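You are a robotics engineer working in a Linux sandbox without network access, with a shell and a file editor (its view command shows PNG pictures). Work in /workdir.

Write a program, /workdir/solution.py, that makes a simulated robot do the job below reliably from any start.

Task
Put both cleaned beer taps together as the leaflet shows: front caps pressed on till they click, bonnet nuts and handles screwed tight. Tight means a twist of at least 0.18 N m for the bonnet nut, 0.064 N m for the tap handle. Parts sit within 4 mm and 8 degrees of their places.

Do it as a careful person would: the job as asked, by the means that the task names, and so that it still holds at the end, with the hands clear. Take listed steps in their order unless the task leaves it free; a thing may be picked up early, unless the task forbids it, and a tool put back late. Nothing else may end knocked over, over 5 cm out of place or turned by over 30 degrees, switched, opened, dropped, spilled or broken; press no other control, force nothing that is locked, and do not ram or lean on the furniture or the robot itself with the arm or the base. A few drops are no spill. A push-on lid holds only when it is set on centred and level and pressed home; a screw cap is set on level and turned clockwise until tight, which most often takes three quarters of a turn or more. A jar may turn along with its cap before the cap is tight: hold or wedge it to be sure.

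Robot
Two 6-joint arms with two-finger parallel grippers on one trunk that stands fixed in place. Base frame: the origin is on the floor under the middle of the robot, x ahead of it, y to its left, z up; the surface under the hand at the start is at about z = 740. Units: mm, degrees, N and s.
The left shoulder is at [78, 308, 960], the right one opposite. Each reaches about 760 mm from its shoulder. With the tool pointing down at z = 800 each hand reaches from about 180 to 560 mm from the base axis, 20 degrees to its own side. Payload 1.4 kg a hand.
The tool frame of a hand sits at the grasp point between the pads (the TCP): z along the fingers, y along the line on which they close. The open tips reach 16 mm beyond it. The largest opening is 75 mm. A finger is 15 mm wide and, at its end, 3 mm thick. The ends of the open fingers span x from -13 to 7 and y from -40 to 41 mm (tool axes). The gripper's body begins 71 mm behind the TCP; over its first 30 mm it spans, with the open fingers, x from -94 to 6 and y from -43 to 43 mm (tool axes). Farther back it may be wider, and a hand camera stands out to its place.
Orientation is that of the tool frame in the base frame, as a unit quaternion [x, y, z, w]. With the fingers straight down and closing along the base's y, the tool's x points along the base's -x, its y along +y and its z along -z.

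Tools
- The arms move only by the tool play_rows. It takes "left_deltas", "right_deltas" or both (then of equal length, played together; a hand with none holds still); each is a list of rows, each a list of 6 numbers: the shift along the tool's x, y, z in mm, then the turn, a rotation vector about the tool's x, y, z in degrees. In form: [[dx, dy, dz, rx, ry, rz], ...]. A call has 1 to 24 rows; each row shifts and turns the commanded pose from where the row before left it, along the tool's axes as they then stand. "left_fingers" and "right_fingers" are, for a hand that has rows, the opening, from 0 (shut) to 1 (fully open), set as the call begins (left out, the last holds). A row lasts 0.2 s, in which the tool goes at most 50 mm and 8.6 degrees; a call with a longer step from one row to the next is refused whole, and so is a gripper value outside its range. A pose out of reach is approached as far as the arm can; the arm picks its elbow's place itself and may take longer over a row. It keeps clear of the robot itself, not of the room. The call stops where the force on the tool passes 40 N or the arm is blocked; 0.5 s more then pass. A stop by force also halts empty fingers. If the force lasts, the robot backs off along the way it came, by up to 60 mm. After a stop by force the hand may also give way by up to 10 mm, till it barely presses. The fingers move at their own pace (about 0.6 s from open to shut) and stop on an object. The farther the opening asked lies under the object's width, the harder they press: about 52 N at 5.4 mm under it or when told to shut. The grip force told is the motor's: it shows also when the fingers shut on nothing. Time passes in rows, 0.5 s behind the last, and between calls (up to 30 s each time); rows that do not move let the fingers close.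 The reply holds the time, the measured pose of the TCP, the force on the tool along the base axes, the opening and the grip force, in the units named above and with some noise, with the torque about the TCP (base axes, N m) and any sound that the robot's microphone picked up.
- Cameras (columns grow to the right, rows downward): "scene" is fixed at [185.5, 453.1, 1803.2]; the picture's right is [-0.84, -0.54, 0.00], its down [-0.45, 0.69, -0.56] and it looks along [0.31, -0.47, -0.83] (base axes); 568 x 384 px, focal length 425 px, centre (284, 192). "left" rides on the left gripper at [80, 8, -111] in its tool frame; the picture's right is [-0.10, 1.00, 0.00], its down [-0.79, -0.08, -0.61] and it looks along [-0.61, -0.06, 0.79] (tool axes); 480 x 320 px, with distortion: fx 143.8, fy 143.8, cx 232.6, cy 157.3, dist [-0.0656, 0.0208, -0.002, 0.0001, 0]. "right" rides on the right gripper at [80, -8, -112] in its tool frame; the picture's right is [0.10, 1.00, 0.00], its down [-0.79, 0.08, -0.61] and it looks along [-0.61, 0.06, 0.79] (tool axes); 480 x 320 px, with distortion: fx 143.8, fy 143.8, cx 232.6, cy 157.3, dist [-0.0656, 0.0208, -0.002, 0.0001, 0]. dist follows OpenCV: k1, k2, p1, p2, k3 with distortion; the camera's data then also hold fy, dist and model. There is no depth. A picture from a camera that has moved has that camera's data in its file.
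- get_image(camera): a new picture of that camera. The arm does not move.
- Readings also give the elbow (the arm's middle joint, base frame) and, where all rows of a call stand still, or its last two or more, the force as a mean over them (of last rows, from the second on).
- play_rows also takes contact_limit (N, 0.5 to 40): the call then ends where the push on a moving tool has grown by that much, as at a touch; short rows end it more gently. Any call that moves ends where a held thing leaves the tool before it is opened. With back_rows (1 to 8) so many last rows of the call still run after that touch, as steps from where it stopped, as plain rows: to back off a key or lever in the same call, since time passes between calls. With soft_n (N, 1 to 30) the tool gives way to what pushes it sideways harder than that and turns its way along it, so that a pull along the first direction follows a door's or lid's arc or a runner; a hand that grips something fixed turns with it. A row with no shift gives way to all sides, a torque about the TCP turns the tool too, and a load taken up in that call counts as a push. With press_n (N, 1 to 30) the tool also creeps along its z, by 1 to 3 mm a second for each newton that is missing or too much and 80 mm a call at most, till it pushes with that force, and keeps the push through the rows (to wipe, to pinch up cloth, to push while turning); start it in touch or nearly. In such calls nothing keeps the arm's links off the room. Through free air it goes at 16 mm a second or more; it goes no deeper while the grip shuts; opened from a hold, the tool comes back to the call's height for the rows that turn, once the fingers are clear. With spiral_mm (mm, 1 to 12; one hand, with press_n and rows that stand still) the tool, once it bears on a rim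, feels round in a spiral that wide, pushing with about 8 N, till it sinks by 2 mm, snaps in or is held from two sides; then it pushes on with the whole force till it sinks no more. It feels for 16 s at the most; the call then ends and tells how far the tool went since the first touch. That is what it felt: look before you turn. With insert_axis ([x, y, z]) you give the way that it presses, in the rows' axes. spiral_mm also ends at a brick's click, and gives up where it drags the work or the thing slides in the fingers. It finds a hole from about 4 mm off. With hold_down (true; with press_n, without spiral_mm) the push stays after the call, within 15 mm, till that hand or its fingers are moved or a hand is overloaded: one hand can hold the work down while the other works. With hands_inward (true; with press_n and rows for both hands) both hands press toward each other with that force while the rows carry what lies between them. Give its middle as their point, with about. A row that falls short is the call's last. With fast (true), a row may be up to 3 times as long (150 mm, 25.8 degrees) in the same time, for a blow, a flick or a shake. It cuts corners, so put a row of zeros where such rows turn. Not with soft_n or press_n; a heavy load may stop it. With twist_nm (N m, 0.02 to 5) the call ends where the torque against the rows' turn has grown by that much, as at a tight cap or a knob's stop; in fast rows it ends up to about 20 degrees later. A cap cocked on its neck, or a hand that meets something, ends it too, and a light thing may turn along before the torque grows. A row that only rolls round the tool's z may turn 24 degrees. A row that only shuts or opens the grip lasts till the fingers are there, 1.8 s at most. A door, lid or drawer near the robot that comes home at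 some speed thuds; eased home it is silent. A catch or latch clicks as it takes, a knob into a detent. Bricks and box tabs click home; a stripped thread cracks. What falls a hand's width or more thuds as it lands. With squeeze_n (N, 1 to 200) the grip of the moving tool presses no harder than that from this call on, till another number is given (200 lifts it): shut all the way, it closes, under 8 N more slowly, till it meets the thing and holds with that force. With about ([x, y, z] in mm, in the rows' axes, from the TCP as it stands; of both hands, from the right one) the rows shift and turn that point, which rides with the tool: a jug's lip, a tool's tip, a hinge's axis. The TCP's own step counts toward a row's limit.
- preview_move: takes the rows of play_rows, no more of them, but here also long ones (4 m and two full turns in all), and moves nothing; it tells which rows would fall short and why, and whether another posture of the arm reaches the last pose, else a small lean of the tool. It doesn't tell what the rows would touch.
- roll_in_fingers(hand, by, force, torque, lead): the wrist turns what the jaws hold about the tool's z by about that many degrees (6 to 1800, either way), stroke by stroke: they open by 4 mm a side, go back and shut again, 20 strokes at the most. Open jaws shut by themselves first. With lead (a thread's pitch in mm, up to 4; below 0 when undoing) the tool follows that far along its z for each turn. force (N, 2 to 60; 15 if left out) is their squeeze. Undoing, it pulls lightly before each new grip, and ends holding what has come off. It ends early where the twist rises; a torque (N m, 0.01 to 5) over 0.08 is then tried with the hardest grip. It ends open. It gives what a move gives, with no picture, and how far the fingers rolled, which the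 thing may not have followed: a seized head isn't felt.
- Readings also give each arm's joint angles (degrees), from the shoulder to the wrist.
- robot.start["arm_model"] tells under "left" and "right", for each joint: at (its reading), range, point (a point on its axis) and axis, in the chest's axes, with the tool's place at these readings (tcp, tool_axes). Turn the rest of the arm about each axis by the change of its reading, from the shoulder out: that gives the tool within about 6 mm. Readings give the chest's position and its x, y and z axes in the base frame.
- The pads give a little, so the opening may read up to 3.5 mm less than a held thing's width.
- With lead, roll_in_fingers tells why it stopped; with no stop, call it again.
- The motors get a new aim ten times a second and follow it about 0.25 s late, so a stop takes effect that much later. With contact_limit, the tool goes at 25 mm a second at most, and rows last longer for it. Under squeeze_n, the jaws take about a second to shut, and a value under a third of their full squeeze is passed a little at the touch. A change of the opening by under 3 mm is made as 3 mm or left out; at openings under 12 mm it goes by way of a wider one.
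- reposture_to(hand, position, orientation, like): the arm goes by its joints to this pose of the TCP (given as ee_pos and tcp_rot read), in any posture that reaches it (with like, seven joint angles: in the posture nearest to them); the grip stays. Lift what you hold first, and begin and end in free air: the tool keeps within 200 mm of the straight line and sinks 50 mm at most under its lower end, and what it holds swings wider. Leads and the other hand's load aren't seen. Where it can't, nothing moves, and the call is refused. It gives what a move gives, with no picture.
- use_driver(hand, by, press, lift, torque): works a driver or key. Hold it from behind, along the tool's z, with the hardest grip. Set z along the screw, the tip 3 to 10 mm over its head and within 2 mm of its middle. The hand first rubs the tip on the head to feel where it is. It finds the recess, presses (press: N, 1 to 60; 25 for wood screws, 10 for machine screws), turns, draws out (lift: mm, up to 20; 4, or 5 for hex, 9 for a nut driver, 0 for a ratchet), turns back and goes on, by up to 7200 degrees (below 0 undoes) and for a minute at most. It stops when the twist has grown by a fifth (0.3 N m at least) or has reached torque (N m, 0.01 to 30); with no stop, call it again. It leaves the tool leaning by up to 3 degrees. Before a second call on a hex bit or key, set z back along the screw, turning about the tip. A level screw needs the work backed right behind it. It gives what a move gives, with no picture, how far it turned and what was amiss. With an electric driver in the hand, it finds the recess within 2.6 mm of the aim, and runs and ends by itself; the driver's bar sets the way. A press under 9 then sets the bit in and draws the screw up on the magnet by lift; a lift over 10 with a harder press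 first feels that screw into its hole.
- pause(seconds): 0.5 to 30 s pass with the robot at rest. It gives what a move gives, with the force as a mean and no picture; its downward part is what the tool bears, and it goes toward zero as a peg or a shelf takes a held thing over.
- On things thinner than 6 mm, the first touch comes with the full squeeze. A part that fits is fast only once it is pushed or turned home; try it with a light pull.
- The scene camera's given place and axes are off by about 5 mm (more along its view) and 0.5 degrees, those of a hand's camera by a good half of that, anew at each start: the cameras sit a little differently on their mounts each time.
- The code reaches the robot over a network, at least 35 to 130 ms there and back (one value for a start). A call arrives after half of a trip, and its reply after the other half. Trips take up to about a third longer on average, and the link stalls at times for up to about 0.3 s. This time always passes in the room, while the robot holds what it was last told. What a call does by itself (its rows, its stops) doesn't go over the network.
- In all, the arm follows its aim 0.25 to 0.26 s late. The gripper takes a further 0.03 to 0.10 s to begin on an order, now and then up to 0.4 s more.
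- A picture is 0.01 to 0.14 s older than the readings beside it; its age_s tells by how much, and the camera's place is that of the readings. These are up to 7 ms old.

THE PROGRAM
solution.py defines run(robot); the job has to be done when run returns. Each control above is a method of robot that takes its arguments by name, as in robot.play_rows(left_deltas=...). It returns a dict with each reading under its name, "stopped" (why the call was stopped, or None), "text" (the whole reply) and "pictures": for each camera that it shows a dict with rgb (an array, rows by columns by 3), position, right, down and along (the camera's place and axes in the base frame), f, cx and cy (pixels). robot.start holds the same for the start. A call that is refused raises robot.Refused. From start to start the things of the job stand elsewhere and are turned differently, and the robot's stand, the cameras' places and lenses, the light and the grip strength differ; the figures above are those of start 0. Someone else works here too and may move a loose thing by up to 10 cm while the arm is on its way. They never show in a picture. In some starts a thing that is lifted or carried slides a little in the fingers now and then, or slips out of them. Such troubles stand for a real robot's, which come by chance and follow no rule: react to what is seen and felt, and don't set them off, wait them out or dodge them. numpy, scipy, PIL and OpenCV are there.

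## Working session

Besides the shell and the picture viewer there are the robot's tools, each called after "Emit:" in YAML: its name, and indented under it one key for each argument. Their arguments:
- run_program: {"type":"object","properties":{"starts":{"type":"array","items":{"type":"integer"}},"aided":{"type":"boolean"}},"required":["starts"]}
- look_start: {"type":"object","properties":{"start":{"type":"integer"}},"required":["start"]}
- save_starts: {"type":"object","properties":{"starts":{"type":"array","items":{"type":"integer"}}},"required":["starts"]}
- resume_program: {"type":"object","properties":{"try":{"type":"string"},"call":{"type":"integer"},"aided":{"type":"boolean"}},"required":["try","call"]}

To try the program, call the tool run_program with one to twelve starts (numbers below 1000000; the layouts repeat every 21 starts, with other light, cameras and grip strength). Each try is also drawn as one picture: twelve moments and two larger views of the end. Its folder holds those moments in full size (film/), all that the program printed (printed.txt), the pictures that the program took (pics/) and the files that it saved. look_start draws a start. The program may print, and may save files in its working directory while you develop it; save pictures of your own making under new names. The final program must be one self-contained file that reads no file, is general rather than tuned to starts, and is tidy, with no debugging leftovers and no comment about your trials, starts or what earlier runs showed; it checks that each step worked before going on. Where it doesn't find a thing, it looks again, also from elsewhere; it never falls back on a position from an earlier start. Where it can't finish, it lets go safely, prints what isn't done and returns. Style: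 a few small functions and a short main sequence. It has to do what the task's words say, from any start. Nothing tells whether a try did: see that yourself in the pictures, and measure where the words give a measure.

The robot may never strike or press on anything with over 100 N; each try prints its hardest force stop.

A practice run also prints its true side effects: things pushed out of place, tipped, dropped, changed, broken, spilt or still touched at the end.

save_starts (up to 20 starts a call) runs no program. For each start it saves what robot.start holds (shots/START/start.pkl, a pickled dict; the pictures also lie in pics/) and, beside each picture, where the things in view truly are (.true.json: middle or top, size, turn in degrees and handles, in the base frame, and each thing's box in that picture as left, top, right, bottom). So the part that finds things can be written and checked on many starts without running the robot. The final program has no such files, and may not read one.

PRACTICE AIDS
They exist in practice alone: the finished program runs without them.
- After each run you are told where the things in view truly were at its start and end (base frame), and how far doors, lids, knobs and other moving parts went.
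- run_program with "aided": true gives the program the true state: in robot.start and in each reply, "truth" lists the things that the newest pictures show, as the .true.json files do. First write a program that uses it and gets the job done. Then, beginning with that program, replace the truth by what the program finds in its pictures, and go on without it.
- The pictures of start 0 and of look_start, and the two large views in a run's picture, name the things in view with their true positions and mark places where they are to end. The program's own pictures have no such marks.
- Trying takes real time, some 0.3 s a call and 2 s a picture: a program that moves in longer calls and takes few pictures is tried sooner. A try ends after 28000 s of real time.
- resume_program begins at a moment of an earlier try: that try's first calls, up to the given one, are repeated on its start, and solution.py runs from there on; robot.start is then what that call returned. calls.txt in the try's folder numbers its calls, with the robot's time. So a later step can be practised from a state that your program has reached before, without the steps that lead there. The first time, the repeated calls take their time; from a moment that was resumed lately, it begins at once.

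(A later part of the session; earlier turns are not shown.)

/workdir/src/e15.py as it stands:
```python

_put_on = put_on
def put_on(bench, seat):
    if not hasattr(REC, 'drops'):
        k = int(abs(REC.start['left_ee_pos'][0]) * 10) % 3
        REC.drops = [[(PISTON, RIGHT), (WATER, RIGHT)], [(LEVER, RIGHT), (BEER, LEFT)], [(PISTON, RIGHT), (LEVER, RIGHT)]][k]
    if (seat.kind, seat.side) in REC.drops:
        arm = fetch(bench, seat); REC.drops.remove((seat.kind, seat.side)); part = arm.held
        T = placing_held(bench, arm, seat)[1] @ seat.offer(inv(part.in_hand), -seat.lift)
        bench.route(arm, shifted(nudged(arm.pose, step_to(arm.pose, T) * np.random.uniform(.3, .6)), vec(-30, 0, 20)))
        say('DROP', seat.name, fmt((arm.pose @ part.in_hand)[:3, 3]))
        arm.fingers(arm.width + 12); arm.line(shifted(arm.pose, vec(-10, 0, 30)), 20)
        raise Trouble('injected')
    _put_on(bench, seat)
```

Emit:
run_program:
  starts: [126,127,128,129,130,131,133,136,140,143,150,151]
  aided: true

```text
start 126: the program ran to its end; ended at 55 s after 34 calls; force stops 0; side effects: none; picture: runs/033_start126/film.png
truly, at the start (base frame, mm): valve piston middle [425.0, 260.0, 767.0], turned -90.0 degrees; ball lever middle [495.0, 260.0, 788.0], turned -90.0 degrees; brass collar middle [399.0, 56.0, 746.0], turned -64.0 degrees; beer badge middle [567.0, 160.0, 787.0], turned -90.0 degrees; valve piston middle [425.0, -340.0, 767.0], turned -90.0 degrees; ball lever middle [495.0, -340.0, 788.0], turned -90.0 degrees; brass collar middle [415.0, -527.0, 746.0], turned -25.0 degrees; water badge middle [567.0, -440.0, 787.0], turned -90.0 degrees; front cap middle [446.0, 134.0, 763.0], turned -105.0 degrees; bonnet nut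 middle [520.0, 188.0, 761.0], turned -57.0 degrees; tap handle middle [567.0, 260.0, 797.0], turned -90.0 degrees; front cap middle [478.0, -395.0, 763.0], turned -74.0 degrees; bonnet nut middle [499.0, -456.0, 761.0], turned -151.0 degrees; tap handle middle [583.0, -319.0, 761.0], turned 31.0 degrees
truly, at the end (base frame, mm): valve piston middle [425.0, 260.0, 767.0], turned -90.0 degrees; ball lever middle [495.0, 260.0, 788.0], turned -90.0 degrees; ball washer middle [457.0, 198.0, 756.0], turned -84.0 degrees; brass collar middle [399.0, 56.0, 746.0], turned -64.0 degrees; beer badge middle [567.0, 160.0, 787.0], turned -90.0 degrees; valve piston middle [425.0, -340.0, 767.0], turned -90.0 degrees; ball lever middle [495.0, -340.0, 788.0], turned -90.0 degrees; ball washer middle [478.0, -24.0, 746.0], turned -47.0 degrees; brass collar middle [415.0, -527.0, 746.0], turned -25.0 degrees; water badge middle [567.0, -440.0, 787.0], turned -90.0 degrees; front cap middle [446.0, 134.0, 763.0], turned -105.0 degrees; bonnet nut middle [520.0, 188.0, 761.0], turned -57.0 degrees; tap handle middle [567.0, 260.0, 797.0], turned -90.0 degrees; front cap middle [478.0, -395.0, 763.0], turned -74.0 degrees; bonnet nut middle [499.0, -456.0, 761.0], turned -151.0 degrees; tap handle middle [583.0, -319.0, 761.0], turned 31.0 degrees
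Traceback (most recent call last):
  File "solution.py", line 1687, in run
    if not attempt(bench, *steps[0]): print('NOT DONE', steps[0][1].name); say('NOT DONE', REC.trouble); break
           ~~~~~~~^^^^^^^^^^^^^^^^^^
  File "solution.py", line 1541, in attempt
    action(bench, *target)
    ~~~~~~^^^^^^^^^^^^^^^^
  File "solution.py", line 1700, in put_on
    if (seat.kind, seat.side) in REC.drops:
       ^^^^^^^^^^^^^^^^^^^^^^^^^^^^^^^^^^^
TypeError: argument of type 'function' is not iterable
real 152 cpu 25

start 127: the program ran to its end; ended at 98 s after 40 calls; force stops 0; side effects: none; picture: runs/033_start127/film.png
truly, at the start (base frame, mm): valve piston middle [375.0, 410.0, 767.0], turned -90.0 degrees; ball lever middle [445.0, 410.0, 788.0], turned -90.0 degrees; brass collar middle [416.0, 85.0, 746.0], turned 18.0 degrees; beer badge middle [517.0, 310.0, 787.0], turned -90.0 degrees; valve piston middle [375.0, -190.0, 767.0], turned -90.0 degrees; ball lever middle [445.0, -190.0, 788.0], turned -90.0 degrees; ball washer middle [382.0, -304.0, 756.0], turned 84.0 degrees; brass collar middle [488.0, -78.0, 749.0], turned -104.0 degrees; water badge middle [517.0, -290.0, 787.0], turned -90.0 degrees; front cap middle [379.0, 302.0, 763.0], turned -81.0 degrees; bonnet nut middle [471.0, 300.0, 761.0], turned -76.0 degrees; tap handle middle [505.0, 385.0, 761.0], turned -19.0 degrees; front cap middle [358.0, -226.0, 763.0], turned -84.0 degrees; bonnet nut middle [446.0, -259.0, 761.0], turned -142.0 degrees; tap handle middle [517.0, -190.0, 797.0], turned -90.0 degrees
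truly, at the end (base frame, mm): valve piston middle [375.0, 410.0, 767.0], turned -90.0 degrees; ball lever middle [445.0, 410.0, 788.0], turned -90.0 degrees; ball washer middle [507.0, 464.0, 746.0], turned 47.0 degrees; brass collar middle [416.0, 85.0, 746.0], turned 18.0 degrees; beer badge middle [517.0, 310.0, 787.0], turned -90.0 degrees; valve piston middle [375.0, -190.0, 767.0], turned -90.0 degrees; ball lever middle [445.0, -190.0, 788.0], turned -90.0 degrees; ball washer middle [382.0, -304.0, 756.0], turned 84.0 degrees; brass collar middle [488.0, -78.0, 749.0], turned -104.0 degrees; water badge middle [517.0, -290.0, 787.0], turned -90.0 degrees; front cap middle [379.0, 302.0, 763.0], turned -81.0 degrees; bonnet nut middle [471.0, 300.0, 761.0], turned -76.0 degrees; tap handle middle [505.0, 385.0, 761.0], turned -19.0 degrees; front cap middle [358.0, -226.0, 763.0], turned -84.0 degrees; bonnet nut middle [446.0, -259.0, 761.0], turned -142.0 degrees; tap handle middle [517.0, -190.0, 797.0], turned -90.0 degrees
Traceback (most recent call last):
  File "solution.py", line 1687, in run
    if not attempt(bench, *steps[0]): print('NOT DONE', steps[0][1].name); say('NOT DONE', REC.trouble); break
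           ~~~~~~~^^^^^^^^^^^^^^^^^^
  File "solution.py", line 1541, in attempt
    action(bench, *target)
    ~~~~~~^^^^^^^^^^^^^^^^
  File "solution.py", line 1700, in put_on
    if (seat.kind, seat.side) in REC.drops:
       ^^^^^^^^^^^^^^^^^^^^^^^^^^^^^^^^^^^
TypeError: argument of type 'function' is not iterable
real 241 cpu 42

start 128: the program ran to its end; ended at 114 s after 47 calls; force stops 0; side effects: none; picture: runs/033_start128/film.png
truly, at the start (base frame, mm): valve piston middle [375.0, 310.0, 767.0], turned -90.0 degrees; ball lever middle [445.0, 310.0, 788.0], turned -90.0 degrees; ball washer middle [458.0, -56.0, 746.0], turned 30.0 degrees; brass collar middle [513.0, 400.0, 746.0], turned 74.0 degrees; beer badge middle [517.0, 210.0, 787.0], turned -90.0 degrees; valve piston middle [375.0, -290.0, 767.0], turned -90.0 degrees; ball lever middle [445.0, -290.0, 788.0], turned -90.0 degrees; ball washer middle [498.0, -538.0, 746.0], turned 69.0 degrees; brass collar middle [612.0, -490.0, 746.0], turned -75.0 degrees; water badge middle [517.0, -390.0, 787.0], turned -90.0 degrees; front cap middle [397.0, 215.0, 763.0], turned -98.0 degrees; bonnet nut middle [454.0, 226.0, 761.0], turned -87.0 degrees; tap handle middle [517.0, 293.0, 761.0], turned 96.0 degrees; front cap middle [362.0, -376.0, 763.0], turned -101.0 degrees; bonnet nut middle [437.0, -364.0, 761.0], turned -165.0 degrees; tap handle middle [517.0, -290.0, 797.0], turned -90.0 degrees
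truly, at the end (base frame, mm): valve piston middle [375.0, 310.0, 767.0], turned -90.0 degrees; ball lever middle [445.0, 310.0, 788.0], turned -90.0 degrees; brass collar middle [513.0, 400.0, 746.0], turned 74.0 degrees; beer badge middle [517.0, 210.0, 787.0], turned -90.0 degrees; valve piston middle [375.0, -290.0, 767.0], turned -90.0 degrees; ball lever middle [445.0, -290.0, 788.0], turned -90.0 degrees; ball washer middle [498.0, -538.0, 746.0], turned 69.0 degrees; brass collar middle [612.0, -490.0, 746.0], turned -75.0 degrees; water badge middle [517.0, -390.0, 787.0], turned -90.0 degrees; front cap middle [397.0, 215.0, 763.0], turned -98.0 degrees; bonnet nut middle [454.0, 226.0, 761.0], turned -87.0 degrees; tap handle middle [517.0, 293.0, 761.0], turned 96.0 degrees; front cap middle [362.0, -376.0, 763.0], turned -101.0 degrees; bonnet nut middle [437.0, -364.0, 761.0], turned -165.0 degrees; tap handle middle [517.0, -290.0, 797.0], turned -90.0 degrees
Traceback (most recent call last):
  File "solution.py", line 1687, in run
    if not attempt(bench, *steps[0]): print('NOT DONE', steps[0][1].name); say('NOT DONE', REC.trouble); break
           ~~~~~~~^^^^^^^^^^^^^^^^^^
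  File "solution.py", line 1541, in attempt
    action(bench, *target)
    ~~~~~~^^^^^^^^^^^^^^^^
  File "solution.py", line 1700, in put_on
    if (seat.kind, seat.side) in REC.drops:
       ^^^^^^^^^^^^^^^^^^^^^^^^^^^^^^^^^^^
TypeError: argument of type 'function' is not iterable
real 269 cpu 47

start 129: the program ran to its end; ended at 104 s after 50 calls; force stops 0; side effects: none; picture: runs/033_start129/film.png
truly, at the start (base frame, mm): valve piston middle [372.0, 360.0, 767.0], turned -90.0 degrees; ball lever middle [445.0, 360.0, 788.0], turned -90.0 degrees; brass collar middle [621.0, 333.0, 746.0], turned -155.0 degrees; beer badge middle [517.0, 260.0, 787.0], turned -90.0 degrees; valve piston middle [375.0, -240.0, 767.0], turned -90.0 degrees; ball lever middle [445.0, -240.0, 788.0], turned -90.0 degrees; ball washer middle [416.0, -62.0, 746.0], turned -149.0 degrees; brass collar middle [332.0, -279.0, 756.0], turned -93.0 degrees; water badge middle [517.0, -340.0, 787.0], turned -90.0 degrees; front cap middle [420.0, 312.0, 763.0], turned -85.0 degrees; bonnet nut middle [410.0, 243.0, 761.0], turned -88.0 degrees; tap handle middle [499.0, 315.0, 761.0], turned -97.0 degrees; front cap middle [377.0, -326.0, 763.0], turned -60.0 degrees; bonnet nut middle [465.0, -291.0, 761.0], turned -127.0 degrees; tap handle middle [517.0, -240.0, 797.0], turned -90.0 degrees
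truly, at the end (base frame, mm): valve piston middle [372.0, 360.0, 767.0], turned -90.0 degrees; ball lever middle [445.0, 360.0, 788.0], turned -90.0 degrees; brass collar middle [621.0, 333.0, 746.0], turned -155.0 degrees; beer badge middle [517.0, 260.0, 787.0], turned -90.0 degrees; valve piston middle [375.0, -240.0, 767.0], turned -90.0 degrees; ball lever middle [445.0, -240.0, 788.0], turned -90.0 degrees; ball washer middle [416.0, -62.0, 746.0], turned -149.0 degrees; brass collar middle [332.0, -279.0, 756.0], turned -93.0 degrees; water badge middle [517.0, -340.0, 787.0], turned -90.0 degrees; front cap middle [420.0, 312.0, 763.0], turned -85.0 degrees; bonnet nut middle [410.0, 243.0, 761.0], turned -88.0 degrees; tap handle middle [499.0, 315.0, 761.0], turned -97.0 degrees; front cap middle [377.0, -326.0, 763.0], turned -60.0 degrees; bonnet nut middle [465.0, -291.0, 761.0], turned -127.0 degrees; tap handle middle [517.0, -240.0, 797.0], turned -90.0 degrees; leaflet middle [706.0, -270.0, 873.0], turned -101.0 degrees
Trouble: the fingers missed the part
Traceback (most recent call last):
  File "solution.py", line 1687, in run
    if not attempt(bench, *steps[0]): print('NOT DONE', steps[0][1].name); say('NOT DONE', REC.trouble); break
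           ~~~~~~~^^^^^^^^^^^^^^^^^^
  File "solution.py", line 1541, in attempt
    action(bench, *target)
    ~~~~~~^^^^^^^^^^^^^^^^
  File "solution.py", line 1700, in put_on
    if (seat.kind, seat.side) in REC.drops:
       ^^^^^^^^^^^^^^^^^^^^^^^^^^^^^^^^^^^
TypeError: argument of type 'function' is not iterable
real 225 cpu 37

start 130: the program ran to its end; ended at 129 s after 47 calls; force stops 0; side effects: none; picture: runs/033_start130/film.png
truly, at the start (base frame, mm): valve piston middle [375.0, 410.0, 767.0], turned -90.0 degrees; ball lever middle [445.0, 410.0, 788.0], turned -90.0 degrees; ball washer middle [345.0, 352.0, 756.0], turned -72.0 degrees; brass collar middle [644.0, 78.0, 746.0], turned -4.0 degrees; beer badge middle [517.0, 310.0, 787.0], turned -90.0 degrees; valve piston middle [375.0, -190.0, 767.0], turned -90.0 degrees; ball lever middle [445.0, -190.0, 788.0], turned -90.0 degrees; water badge middle [517.0, -290.0, 787.0], turned -90.0 degrees; front cap middle [382.0, 350.0, 768.0], turned -90.0 degrees; bonnet nut middle [381.0, 301.0, 761.0], turned -101.0 degrees; tap handle middle [436.0, 333.0, 761.0], turned -91.0 degrees; front cap middle [353.0, -282.0, 760.0], turned 11.0 degrees; bonnet nut middle [476.0, -318.0, 761.0], turned -66.0 degrees; tap handle middle [498.0, -227.0, 761.0], turned 87.0 degrees
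truly, at the end (base frame, mm): valve piston middle [375.0, 410.0, 767.0], turned -90.0 degrees; ball lever middle [445.0, 410.0, 788.0], turned -90.0 degrees; brass collar middle [644.0, 78.0, 746.0], turned -4.0 degrees; beer badge middle [517.0, 310.0, 787.0], turned -90.0 degrees; valve piston middle [375.0, -190.0, 767.0], turned -90.0 degrees; ball lever middle [445.0, -190.0, 788.0], turned -90.0 degrees; ball washer middle [571.0, -121.0, 746.0], turned 29.0 degrees; brass collar middle [613.0, -229.0, 746.0], turned 78.0 degrees; water badge middle [517.0, -290.0, 787.0], turned -90.0 degrees; front cap middle [382.0, 350.0, 768.0], turned -90.0 degrees; tap handle middle [436.0, 333.0, 761.0], turned -91.0 degrees; front cap middle [353.0, -282.0, 760.0], turned 11.0 degrees; bonnet nut middle [476.0, -318.0, 761.0], turned -66.0 degrees; tap handle middle [498.0, -227.0, 761.0], turned 87.0 degrees; leaflet middle [827.0, -316.0, 873.0], turned -93.0 degrees
Traceback (most recent call last):
  File "solution.py", line 1687, in run
    if not attempt(bench, *steps[0]): print('NOT DONE', steps[0][1].name); say('NOT DONE', REC.trouble); break
           ~~~~~~~^^^^^^^^^^^^^^^^^^
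  File "solution.py", line 1541, in attempt
    action(bench, *target)
    ~~~~~~^^^^^^^^^^^^^^^^
  File "solution.py", line 1700, in put_on
    if (seat.kind, seat.side) in REC.drops:
       ^^^^^^^^^^^^^^^^^^^^^^^^^^^^^^^^^^^
TypeError: argument of type 'function' is not iterable
real 258 cpu 49

start 131: the program ran to its end; ended at 87 s after 41 calls; force stops 0; side effects: none; picture: runs/033_start131/film.png
truly, at the start (base frame, mm): valve piston middle [375.0, 310.0, 767.0], turned -90.0 degrees; ball lever middle [445.0, 310.0, 788.0], turned -90.0 degrees; ball washer middle [418.0, 51.0, 746.0], turned 60.0 degrees; brass collar middle [379.0, -34.0, 746.0], turned -75.0 degrees; beer badge middle [517.0, 210.0, 787.0], turned -90.0 degrees; valve piston middle [375.0, -290.0, 767.0], turned -90.0 degrees; ball lever middle [445.0, -290.0, 788.0], turned -90.0 degrees; ball washer middle [528.0, -476.0, 746.0], turned -15.0 degrees; brass collar middle [278.0, -358.0, 746.0], turned 21.0 degrees; water badge middle [517.0, -390.0, 787.0], turned -90.0 degrees; front cap middle [373.0, 225.0, 763.0], turned -111.0 degrees; bonnet nut middle [443.0, 199.0, 761.0], turned 32.0 degrees; tap handle middle [517.0, 310.0, 797.0], turned -90.0 degrees; front cap middle [431.0, -390.0, 763.0], turned -106.0 degrees; bonnet nut middle [451.0, -338.0, 761.0], turned 83.0 degrees; tap handle middle [517.0, -290.0, 797.0], turned -90.0 degrees
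truly, at the end (base frame, mm): valve piston middle [375.0, 310.0, 767.0], turned -90.0 degrees; ball lever middle [445.0, 310.0, 788.0], turned -90.0 degrees; ball washer middle [418.0, 51.0, 746.0], turned 60.0 degrees; brass collar middle [379.0, -34.0, 746.0], turned -75.0 degrees; beer badge middle [517.0, 210.0, 787.0], turned -90.0 degrees; valve piston middle [375.0, -290.0, 767.0], turned -90.0 degrees; ball lever middle [445.0, -290.0, 788.0], turned -90.0 degrees; ball washer middle [528.0, -476.0, 746.0], turned -15.0 degrees; brass collar middle [278.0, -358.0, 746.0], turned 21.0 degrees; water badge middle [517.0, -390.0, 787.0], turned -90.0 degrees; front cap middle [373.0, 225.0, 763.0], turned -111.0 degrees; bonnet nut middle [443.0, 199.0, 761.0], turned 32.0 degrees; tap handle middle [517.0, 310.0, 797.0], turned -90.0 degrees; front cap middle [431.0, -390.0, 763.0], turned -106.0 degrees; bonnet nut middle [451.0, -338.0, 761.0], turned 83.0 degrees; tap handle middle [517.0, -290.0, 797.0], turned -90.0 degrees
Traceback (most recent call last):
  File "solution.py", line 1687, in run
    if not attempt(bench, *steps[0]): print('NOT DONE', steps[0][1].name); say('NOT DONE', REC.trouble); break
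           ~~~~~~~^^^^^^^^^^^^^^^^^^
  File "solution.py", line 1541, in attempt
    action(bench, *target)
    ~~~~~~^^^^^^^^^^^^^^^^
  File "solution.py", line 1700, in put_on
    if (seat.kind, seat.side) in REC.drops:
       ^^^^^^^^^^^^^^^^^^^^^^^^^^^^^^^^^^^
TypeError: argument of type 'function' is not iterable
real 177 cpu 23

start 133: the program ran to its end; ended at 54 s after 34 calls; force stops 0; side effects: none; picture: runs/033_start133/film.png
truly, at the start (base frame, mm): valve piston middle [425.0, 260.0, 767.0], turned -90.0 degrees; ball lever middle [495.0, 260.0, 788.0], turned -90.0 degrees; brass collar middle [448.0, -26.0, 746.0], turned 169.0 degrees; beer badge middle [567.0, 160.0, 787.0], turned -90.0 degrees; valve piston middle [425.0, -340.0, 767.0], turned -90.0 degrees; ball lever middle [495.0, -340.0, 788.0], turned -90.0 degrees; ball washer middle [325.0, -545.0, 746.0], turned -141.0 degrees; brass collar middle [447.0, -158.0, 746.0], turned -122.0 degrees; water badge middle [567.0, -440.0, 787.0], turned -90.0 degrees; front cap middle [422.0, 154.0, 764.0], turned 66.0 degrees; bonnet nut middle [483.0, 176.0, 761.0], turned 1.0 degrees; tap handle middle [578.0, 250.0, 761.0], turned 113.0 degrees; front cap middle [489.0, -382.0, 763.0], turned -103.0 degrees; bonnet nut middle [478.0, -446.0, 761.0], turned -89.0 degrees; tap handle middle [578.0, -367.0, 761.0], turned -104.0 degrees
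truly, at the end (base frame, mm): valve piston middle [425.0, 260.0, 767.0], turned -90.0 degrees; ball lever middle [495.0, 260.0, 788.0], turned -90.0 degrees; ball washer middle [645.0, 134.0, 746.0], turned -155.0 degrees; brass collar middle [448.0, -26.0, 746.0], turned 169.0 degrees; beer badge middle [567.0, 160.0, 787.0], turned -90.0 degrees; valve piston middle [425.0, -340.0, 767.0], turned -90.0 degrees; ball lever middle [495.0, -340.0, 788.0], turned -90.0 degrees; ball washer middle [325.0, -545.0, 746.0], turned -141.0 degrees; brass collar middle [447.0, -158.0, 746.0], turned -122.0 degrees; water badge middle [567.0, -440.0, 787.0], turned -90.0 degrees; front cap middle [422.0, 154.0, 764.0], turned 66.0 degrees; bonnet nut middle [483.0, 176.0, 761.0], turned 1.0 degrees; tap handle middle [578.0, 250.0, 761.0], turned 113.0 degrees; front cap middle [489.0, -382.0, 763.0], turned -103.0 degrees; bonnet nut middle [478.0, -446.0, 761.0], turned -89.0 degrees; tap handle middle [578.0, -367.0, 761.0], turned -104.0 degrees
Traceback (most recent call last):
  File "solution.py", line 1687, in run
    if not attempt(bench, *steps[0]): print('NOT DONE', steps[0][1].name); say('NOT DONE', REC.trouble); break
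           ~~~~~~~^^^^^^^^^^^^^^^^^^
  File "solution.py", line 1541, in attempt
    action(bench, *target)
    ~~~~~~^^^^^^^^^^^^^^^^
  File "solution.py", line 1700, in put_on
    if (seat.kind, seat.side) in REC.drops:
       ^^^^^^^^^^^^^^^^^^^^^^^^^^^^^^^^^^^
TypeError: argument of type 'function' is not iterable
real 151 cpu 25

start 136: the program ran to its end; ended at 53 s after 34 calls; force stops 0; side effects: none; picture: runs/033_start136/film.png
truly, at the start (base frame, mm): valve piston middle [425.0, 360.0, 767.0], turned -90.0 degrees; ball lever middle [495.0, 360.0, 788.0], turned -90.0 degrees; brass collar middle [386.0, -29.0, 746.0], turned -178.0 degrees; beer badge middle [567.0, 260.0, 787.0], turned -90.0 degrees; valve piston middle [425.0, -240.0, 767.0], turned -90.0 degrees; ball lever middle [495.0, -240.0, 788.0], turned -90.0 degrees; ball washer middle [421.0, -437.0, 746.0], turned 65.0 degrees; brass collar middle [512.0, -138.0, 746.0], turned -33.0 degrees; water badge middle [567.0, -340.0, 787.0], turned -90.0 degrees; front cap middle [431.0, 242.0, 763.0], turned -70.0 degrees; bonnet nut middle [489.0, 269.0, 761.0], turned -126.0 degrees; tap handle middle [581.0, 326.0, 761.0], turned -1.0 degrees; front cap middle [418.0, -336.0, 763.0], turned -68.0 degrees; bonnet nut middle [477.0, -312.0, 761.0], turned -80.0 degrees; tap handle middle [567.0, -240.0, 797.0], turned -90.0 degrees
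truly, at the end (base frame, mm): valve piston middle [425.0, 360.0, 767.0], turned -90.0 degrees; ball lever middle [495.0, 360.0, 788.0], turned -90.0 degrees; ball washer middle [495.0, 76.0, 746.0], turned -7.0 degrees; brass collar middle [386.0, -29.0, 746.0], turned -178.0 degrees; beer badge middle [567.0, 260.0, 787.0], turned -90.0 degrees; valve piston middle [425.0, -240.0, 767.0], turned -90.0 degrees; ball lever middle [495.0, -240.0, 788.0], turned -90.0 degrees; ball washer middle [421.0, -437.0, 746.0], turned 65.0 degrees; brass collar middle [512.0, -138.0, 746.0], turned -33.0 degrees; water badge middle [567.0, -340.0, 787.0], turned -90.0 degrees; front cap middle [431.0, 242.0, 763.0], turned -70.0 degrees; bonnet nut middle [489.0, 269.0, 761.0], turned -126.0 degrees; tap handle middle [581.0, 326.0, 761.0], turned -1.0 degrees; front cap middle [418.0, -336.0, 763.0], turned -68.0 degrees; bonnet nut middle [477.0, -312.0, 761.0], turned -80.0 degrees; tap handle middle [567.0, -240.0, 797.0], turned -90.0 degrees
Traceback (most recent call last):
  File "solution.py", line 1687, in run
    if not attempt(bench, *steps[0]): print('NOT DONE', steps[0][1].name); say('NOT DONE', REC.trouble); break
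           ~~~~~~~^^^^^^^^^^^^^^^^^^
  File "solution.py", line 1541, in attempt
    action(bench, *target)
    ~~~~~~^^^^^^^^^^^^^^^^
  File "solution.py", line 1700, in put_on
    if (seat.kind, seat.side) in REC.drops:
       ^^^^^^^^^^^^^^^^^^^^^^^^^^^^^^^^^^^
TypeError: argument of type 'function' is not iterable
real 161 cpu 34

start 140: the program ran to its end; ended at 89 s after 41 calls; force stops 0; side effects: none; picture: runs/033_start140/film.png
truly, at the start (base frame, mm): valve piston middle [375.0, 310.0, 767.0], turned -90.0 degrees; ball lever middle [445.0, 310.0, 788.0], turned -90.0 degrees; ball washer middle [413.0, 4.0, 746.0], turned 91.0 degrees; brass collar middle [432.0, 419.0, 746.0], turned 77.0 degrees; beer badge middle [517.0, 210.0, 787.0], turned -90.0 degrees; valve piston middle [375.0, -290.0, 767.0], turned -90.0 degrees; ball lever middle [445.0, -290.0, 788.0], turned -90.0 degrees; ball washer middle [432.0, -167.0, 746.0], turned -36.0 degrees; brass collar middle [407.0, -127.0, 746.0], turned -19.0 degrees; water badge middle [517.0, -390.0, 787.0], turned -90.0 degrees; front cap middle [414.0, 215.0, 763.0], turned -118.0 degrees; bonnet nut middle [473.0, 201.0, 761.0], turned -85.0 degrees; tap handle middle [522.0, 280.0, 761.0], turned -164.0 degrees; front cap middle [358.0, -363.0, 763.0], turned -92.0 degrees; bonnet nut middle [447.0, -399.0, 761.0], turned -49.0 degrees; tap handle middle [517.0, -290.0, 797.0], turned -90.0 degrees
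truly, at the end (base frame, mm): valve piston middle [375.0, 310.0, 767.0], turned -90.0 degrees; ball lever middle [445.0, 310.0, 788.0], turned -90.0 degrees; ball washer middle [413.0, 4.0, 746.0], turned 91.0 degrees; brass collar middle [432.0, 419.0, 746.0], turned 77.0 degrees; beer badge middle [517.0, 210.0, 787.0], turned -90.0 degrees; valve piston middle [375.0, -290.0, 767.0], turned -90.0 degrees; ball lever middle [445.0, -290.0, 788.0], turned -90.0 degrees; ball washer middle [432.0, -167.0, 746.0], turned -36.0 degrees; brass collar middle [407.0, -127.0, 746.0], turned -19.0 degrees; water badge middle [517.0, -390.0, 787.0], turned -90.0 degrees; front cap middle [414.0, 215.0, 763.0], turned -118.0 degrees; bonnet nut middle [473.0, 201.0, 761.0], turned -85.0 degrees; tap handle middle [522.0, 280.0, 761.0], turned -164.0 degrees; front cap middle [358.0, -363.0, 763.0], turned -92.0 degrees; bonnet nut middle [447.0, -399.0, 761.0], turned -49.0 degrees; tap handle middle [517.0, -290.0, 797.0], turned -90.0 degrees
Traceback (most recent call last):
  File "solution.py", line 1687, in run
    if not attempt(bench, *steps[0]): print('NOT DONE', steps[0][1].name); say('NOT DONE', REC.trouble); break
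           ~~~~~~~^^^^^^^^^^^^^^^^^^
  File "solution.py", line 1541, in attempt
    action(bench, *target)
    ~~~~~~^^^^^^^^^^^^^^^^
  File "solution.py", line 1700, in put_on
    if (seat.kind, seat.side) in REC.drops:
       ^^^^^^^^^^^^^^^^^^^^^^^^^^^^^^^^^^^
TypeError: argument of type 'function' is not iterable
real 173 cpu 25

start 143: the program ran to its end; ended at 53 s after 34 calls; force stops 0; side effects: none; picture: runs/033_start143/film.png
truly, at the start (base frame, mm): valve piston middle [425.0, 210.0, 767.0], turned -90.0 degrees; ball lever middle [495.0, 210.0, 788.0], turned -90.0 degrees; brass collar middle [442.0, -217.0, 746.0], turned -148.0 degrees; beer badge middle [567.0, 110.0, 787.0], turned -90.0 degrees; valve piston middle [425.0, -390.0, 767.0], turned -90.0 degrees; ball lever middle [495.0, -390.0, 788.0], turned -90.0 degrees; ball washer middle [450.0, -587.0, 746.0], turned 114.0 degrees; brass collar middle [475.0, -90.0, 746.0], turned 11.0 degrees; water badge middle [567.0, -490.0, 787.0], turned -90.0 degrees; front cap middle [431.0, 117.0, 763.0], turned -96.0 degrees; bonnet nut middle [494.0, 151.0, 761.0], turned -29.0 degrees; tap handle middle [567.0, 210.0, 797.0], turned -90.0 degrees; front cap middle [477.0, -503.0, 763.0], turned -74.0 degrees; bonnet nut middle [497.0, -449.0, 761.0], turned -103.0 degrees; tap handle middle [567.0, -390.0, 797.0], turned -90.0 degrees
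truly, at the end (base frame, mm): valve piston middle [425.0, 210.0, 767.0], turned -90.0 degrees; ball lever middle [495.0, 210.0, 788.0], turned -90.0 degrees; ball washer middle [523.0, 102.0, 756.0], turned -31.0 degrees; brass collar middle [442.0, -217.0, 746.0], turned -148.0 degrees; beer badge middle [567.0, 110.0, 787.0], turned -90.0 degrees; valve piston middle [425.0, -390.0, 767.0], turned -90.0 degrees; ball lever middle [495.0, -390.0, 788.0], turned -90.0 degrees; ball washer middle [450.0, -587.0, 746.0], turned 114.0 degrees; brass collar middle [475.0, -90.0, 746.0], turned 11.0 degrees; water badge middle [567.0, -490.0, 787.0], turned -90.0 degrees; front cap middle [431.0, 117.0, 763.0], turned -96.0 degrees; bonnet nut middle [494.0, 151.0, 761.0], turned -29.0 degrees; tap handle middle [567.0, 210.0, 797.0], turned -90.0 degrees; front cap middle [477.0, -503.0, 763.0], turned -74.0 degrees; bonnet nut middle [497.0, -449.0, 761.0], turned -103.0 degrees; tap handle middle [567.0, -390.0, 797.0], turned -90.0 degrees
Traceback (most recent call last):
  File "solution.py", line 1687, in run
    if not attempt(bench, *steps[0]): print('NOT DONE', steps[0][1].name); say('NOT DONE', REC.trouble); break
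           ~~~~~~~^^^^^^^^^^^^^^^^^^
  File "solution.py", line 1541, in attempt
    action(bench, *target)
    ~~~~~~^^^^^^^^^^^^^^^^
  File "solution.py", line 1700, in put_on
    if (seat.kind, seat.side) in REC.drops:
       ^^^^^^^^^^^^^^^^^^^^^^^^^^^^^^^^^^^
TypeError: argument of type 'function' is not iterable
real 133 cpu 20

start 150: the program ran to its end; ended at 119 s after 56 calls; force stops 0; side effects: none; picture: runs/033_start150/film.png
truly, at the start (base frame, mm): valve piston middle [372.0, 360.0, 767.0], turned -90.0 degrees; ball lever middle [445.0, 360.0, 788.0], turned -90.0 degrees; brass collar middle [621.0, 333.0, 746.0], turned -155.0 degrees; beer badge middle [517.0, 260.0, 787.0], turned -90.0 degrees; valve piston middle [375.0, -240.0, 767.0], turned -90.0 degrees; ball lever middle [445.0, -240.0, 788.0], turned -90.0 degrees; brass collar middle [332.0, -279.0, 756.0], turned -93.0 degrees; water badge middle [517.0, -340.0, 787.0], turned -90.0 degrees; front cap middle [420.0, 312.0, 763.0], turned -85.0 degrees; bonnet nut middle [410.0, 243.0, 761.0], turned -88.0 degrees; tap handle middle [499.0, 315.0, 761.0], turned -97.0 degrees; front cap middle [377.0, -326.0, 763.0], turned -60.0 degrees; bonnet nut middle [465.0, -292.0, 761.0], turned -127.0 degrees; tap handle middle [517.0, -240.0, 797.0], turned -90.0 degrees
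truly, at the end (base frame, mm): valve piston middle [372.0, 360.0, 767.0], turned -90.0 degrees; ball lever middle [445.0, 360.0, 788.0], turned -90.0 degrees; ball washer middle [302.0, 5.0, 746.0], turned 72.0 degrees; brass collar middle [621.0, 333.0, 746.0], turned -155.0 degrees; beer badge middle [517.0, 260.0, 787.0], turned -90.0 degrees; valve piston middle [375.0, -240.0, 767.0], turned -90.0 degrees; ball lever middle [445.0, -240.0, 788.0], turned -90.0 degrees; ball washer middle [416.0, -62.0, 746.0], turned -149.0 degrees; brass collar middle [332.0, -279.0, 756.0], turned -93.0 degrees; water badge middle [517.0, -340.0, 787.0], turned -90.0 degrees; front cap middle [420.0, 312.0, 763.0], turned -85.0 degrees; bonnet nut middle [410.0, 243.0, 761.0], turned -88.0 degrees; tap handle middle [499.0, 315.0, 761.0], turned -97.0 degrees; front cap middle [377.0, -326.0, 763.0], turned -60.0 degrees; bonnet nut middle [465.0, -292.0, 761.0], turned -127.0 degrees; tap handle middle [517.0, -240.0, 797.0], turned -90.0 degrees
Traceback (most recent call last):
  File "solution.py", line 1687, in run
    if not attempt(bench, *steps[0]): print('NOT DONE', steps[0][1].name); say('NOT DONE', REC.trouble); break
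           ~~~~~~~^^^^^^^^^^^^^^^^^^
  File "solution.py", line 1541, in attempt
    action(bench, *target)
    ~~~~~~^^^^^^^^^^^^^^^^
  File "solution.py", line 1700, in put_on
    if (seat.kind, seat.side) in REC.drops:
       ^^^^^^^^^^^^^^^^^^^^^^^^^^^^^^^^^^^
TypeError: argument of type 'function' is not iterable
real 264 cpu 36

start 151: the program ran to its end; ended at 90 s after 36 calls; force stops 0; side effects: none; picture: runs/033_start151/film.png
truly, at the start (base frame, mm): valve piston middle [375.0, 410.0, 767.0], turned -90.0 degrees; ball lever middle [445.0, 410.0, 788.0], turned -90.0 degrees; ball washer middle [345.0, 352.0, 756.0], turned -72.0 degrees; brass collar middle [644.0, 78.0, 746.0], turned -4.0 degrees; beer badge middle [517.0, 310.0, 787.0], turned -90.0 degrees; valve piston middle [375.0, -190.0, 767.0], turned -90.0 degrees; ball lever middle [445.0, -190.0, 788.0], turned -90.0 degrees; water badge middle [517.0, -290.0, 787.0], turned -90.0 degrees; front cap middle [382.0, 350.0, 768.0], turned -90.0 degrees; bonnet nut middle [381.0, 301.0, 761.0], turned -101.0 degrees; tap handle middle [436.0, 333.0, 761.0], turned -91.0 degrees; front cap middle [353.0, -282.0, 760.0], turned 11.0 degrees; bonnet nut middle [476.0, -318.0, 761.0], turned -66.0 degrees; tap handle middle [498.0, -227.0, 761.0], turned 87.0 degrees
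truly, at the end (base frame, mm): valve piston middle [375.0, 410.0, 767.0], turned -90.0 degrees; ball lever middle [445.0, 410.0, 788.0], turned -90.0 degrees; ball washer middle [345.0, 352.0, 756.0], turned -72.0 degrees; brass collar middle [644.0, 78.0, 746.0], turned -4.0 degrees; beer badge middle [517.0, 310.0, 787.0], turned -90.0 degrees; valve piston middle [375.0, -190.0, 767.0], turned -90.0 degrees; ball lever middle [445.0, -190.0, 788.0], turned -90.0 degrees; ball washer middle [571.0, -121.0, 746.0], turned 29.0 degrees; brass collar middle [613.0, -229.0, 746.0], turned 78.0 degrees; water badge middle [517.0, -290.0, 787.0], turned -90.0 degrees; front cap middle [382.0, 350.0, 768.0], turned -90.0 degrees; bonnet nut middle [381.0, 301.0, 761.0], turned -101.0 degrees; tap handle middle [436.0, 333.0, 761.0], turned -91.0 degrees; front cap middle [353.0, -282.0, 760.0], turned 11.0 degrees; bonnet nut middle [476.0, -318.0, 761.0], turned -66.0 degrees; tap handle middle [498.0, -227.0, 761.0], turned 87.0 degrees
Traceback (most recent call last):
  File "solution.py", line 1687, in run
    if not attempt(bench, *steps[0]): print('NOT DONE', steps[0][1].name); say('NOT DONE', REC.trouble); break
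           ~~~~~~~^^^^^^^^^^^^^^^^^^
  File "solution.py", line 1541, in attempt
    action(bench, *target)
    ~~~~~~^^^^^^^^^^^^^^^^
  File "solution.py", line 1700, in put_on
    if (seat.kind, seat.side) in REC.drops:
       ^^^^^^^^^^^^^^^^^^^^^^^^^^^^^^^^^^^
TypeError: argument of type 'function' is not iterable
real 238 cpu 48
```

```bash
cd /workdir && sed -i "s/if not hasattr(REC, 'drops'):/if 'drops' not in vars(REC):/" src/e15.py; for s in 127 128 129 130 150 151; do echo "== $s"; grep -v "^ \|^Trace\|^Type\|^$" runs/033_start$s/dev.txt | cut -c1-170 | sed 's/survey.*/survey/' | head -14; done
```

```text
== 127
34 56s survey
40 98s   inspect front cap sure [-147.7 -275.6 24.3] [-0.99 -0.11 -0.01] 0.48 T[-147 -276 23]y-84t90
40 98s #0 put_on left piston
40 98s Traceback (most recent call last):
== 128
34 55s survey
40 97s   inspect ball lever sure [-60.4 -240.4 48.4] [0.01 0.01 1.00] 0.41 T[-60 -240 48]y-90t0
47 114s   inspect front cap sure [-107.5 265.7 24.1] [-0.99 0.12 0.00] 0.50 T[-108 265 23]y-98t90
47 114s cramped front cap[57 -97 17]
47 114s   inspect front cap sure [57.5 -96.7 16.6] [0.69 -0.72 0.03] 0.57 Tbonnet nut[-68 -314 21]y-165t0
47 114s #0 put_on left piston
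47 114s Traceback (most recent call last):
== 129
34 56s survey
34 56s cramped ball washer[35 86 12]
34 56s   inspect ball washer sure [34.6 85.5 12.0] [-0.00 0.01 1.00] 0.53 T[-89 -62 6]y-149t0
46 99s TROUBLE the fingers missed the part 0.00 [0.0 0.0 0.0]
50 104s cramped ball washer[35 86 12]
50 104s   inspect ball washer sure [34.7 85.8 12.1] [0.00 0.00 1.00] 0.53 T[-89 -62 6]y-149t0
50 104s #0 put_on left piston
50 104s Traceback (most recent call last):
== 130
34 58s survey
41 103s   inspect ball lever sure [-59.3 359.7 48.0] [-0.04 0.00 1.00] 0.45 T[-60 360 48]y-90t0
41 103s cramped ball washer[-10 -206 2]
47 129s   inspect ball washer GONE [-10.4 -206.0 2.5] [-0.02 -1.00 -0.06] 0.57 T[66 -171 6]y29t0
47 129s #0 put_on left piston
47 129s Traceback (most recent call last):
== 150
34 56s survey
34 56s cramped ball washer[35 85 12]
34 56s   inspect ball washer sure [34.9 85.4 12.0] [0.00 0.00 1.00] 0.58 T[-89 -62 6]y-149t0
46 101s   grasp 14.6 [31.5 85.9 22.2]
48 103s   picked [34.6 85.0 11.9] T[-89 -62 6]y-149t0 Gerr [-0.4 0.0 2.4 0.0 0.8 -0.0]
50 111s    OFF [-0.1 -0.9 1.3] tilt 6 0.68
52 114s    OFF [-0.9 -0.6 1.0] tilt 7 0.64
56 119s   put down y-33p39r-21F [-205 0 6] [0.0 0.0 1.0]
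56 119s #0 put_on left piston
56 119s Traceback (most recent call last):
== 151
34 56s survey
34 56s cramped ball washer[52 -322 4]
36 90s   inspect ball washer GONE [51.6 -322.4 3.9] [0.77 -0.01 0.64] 0.62 Tbrass collar[108 -279 6]y78t0
36 90s #0 put_on left piston
36 90s Traceback (most recent call last):
```

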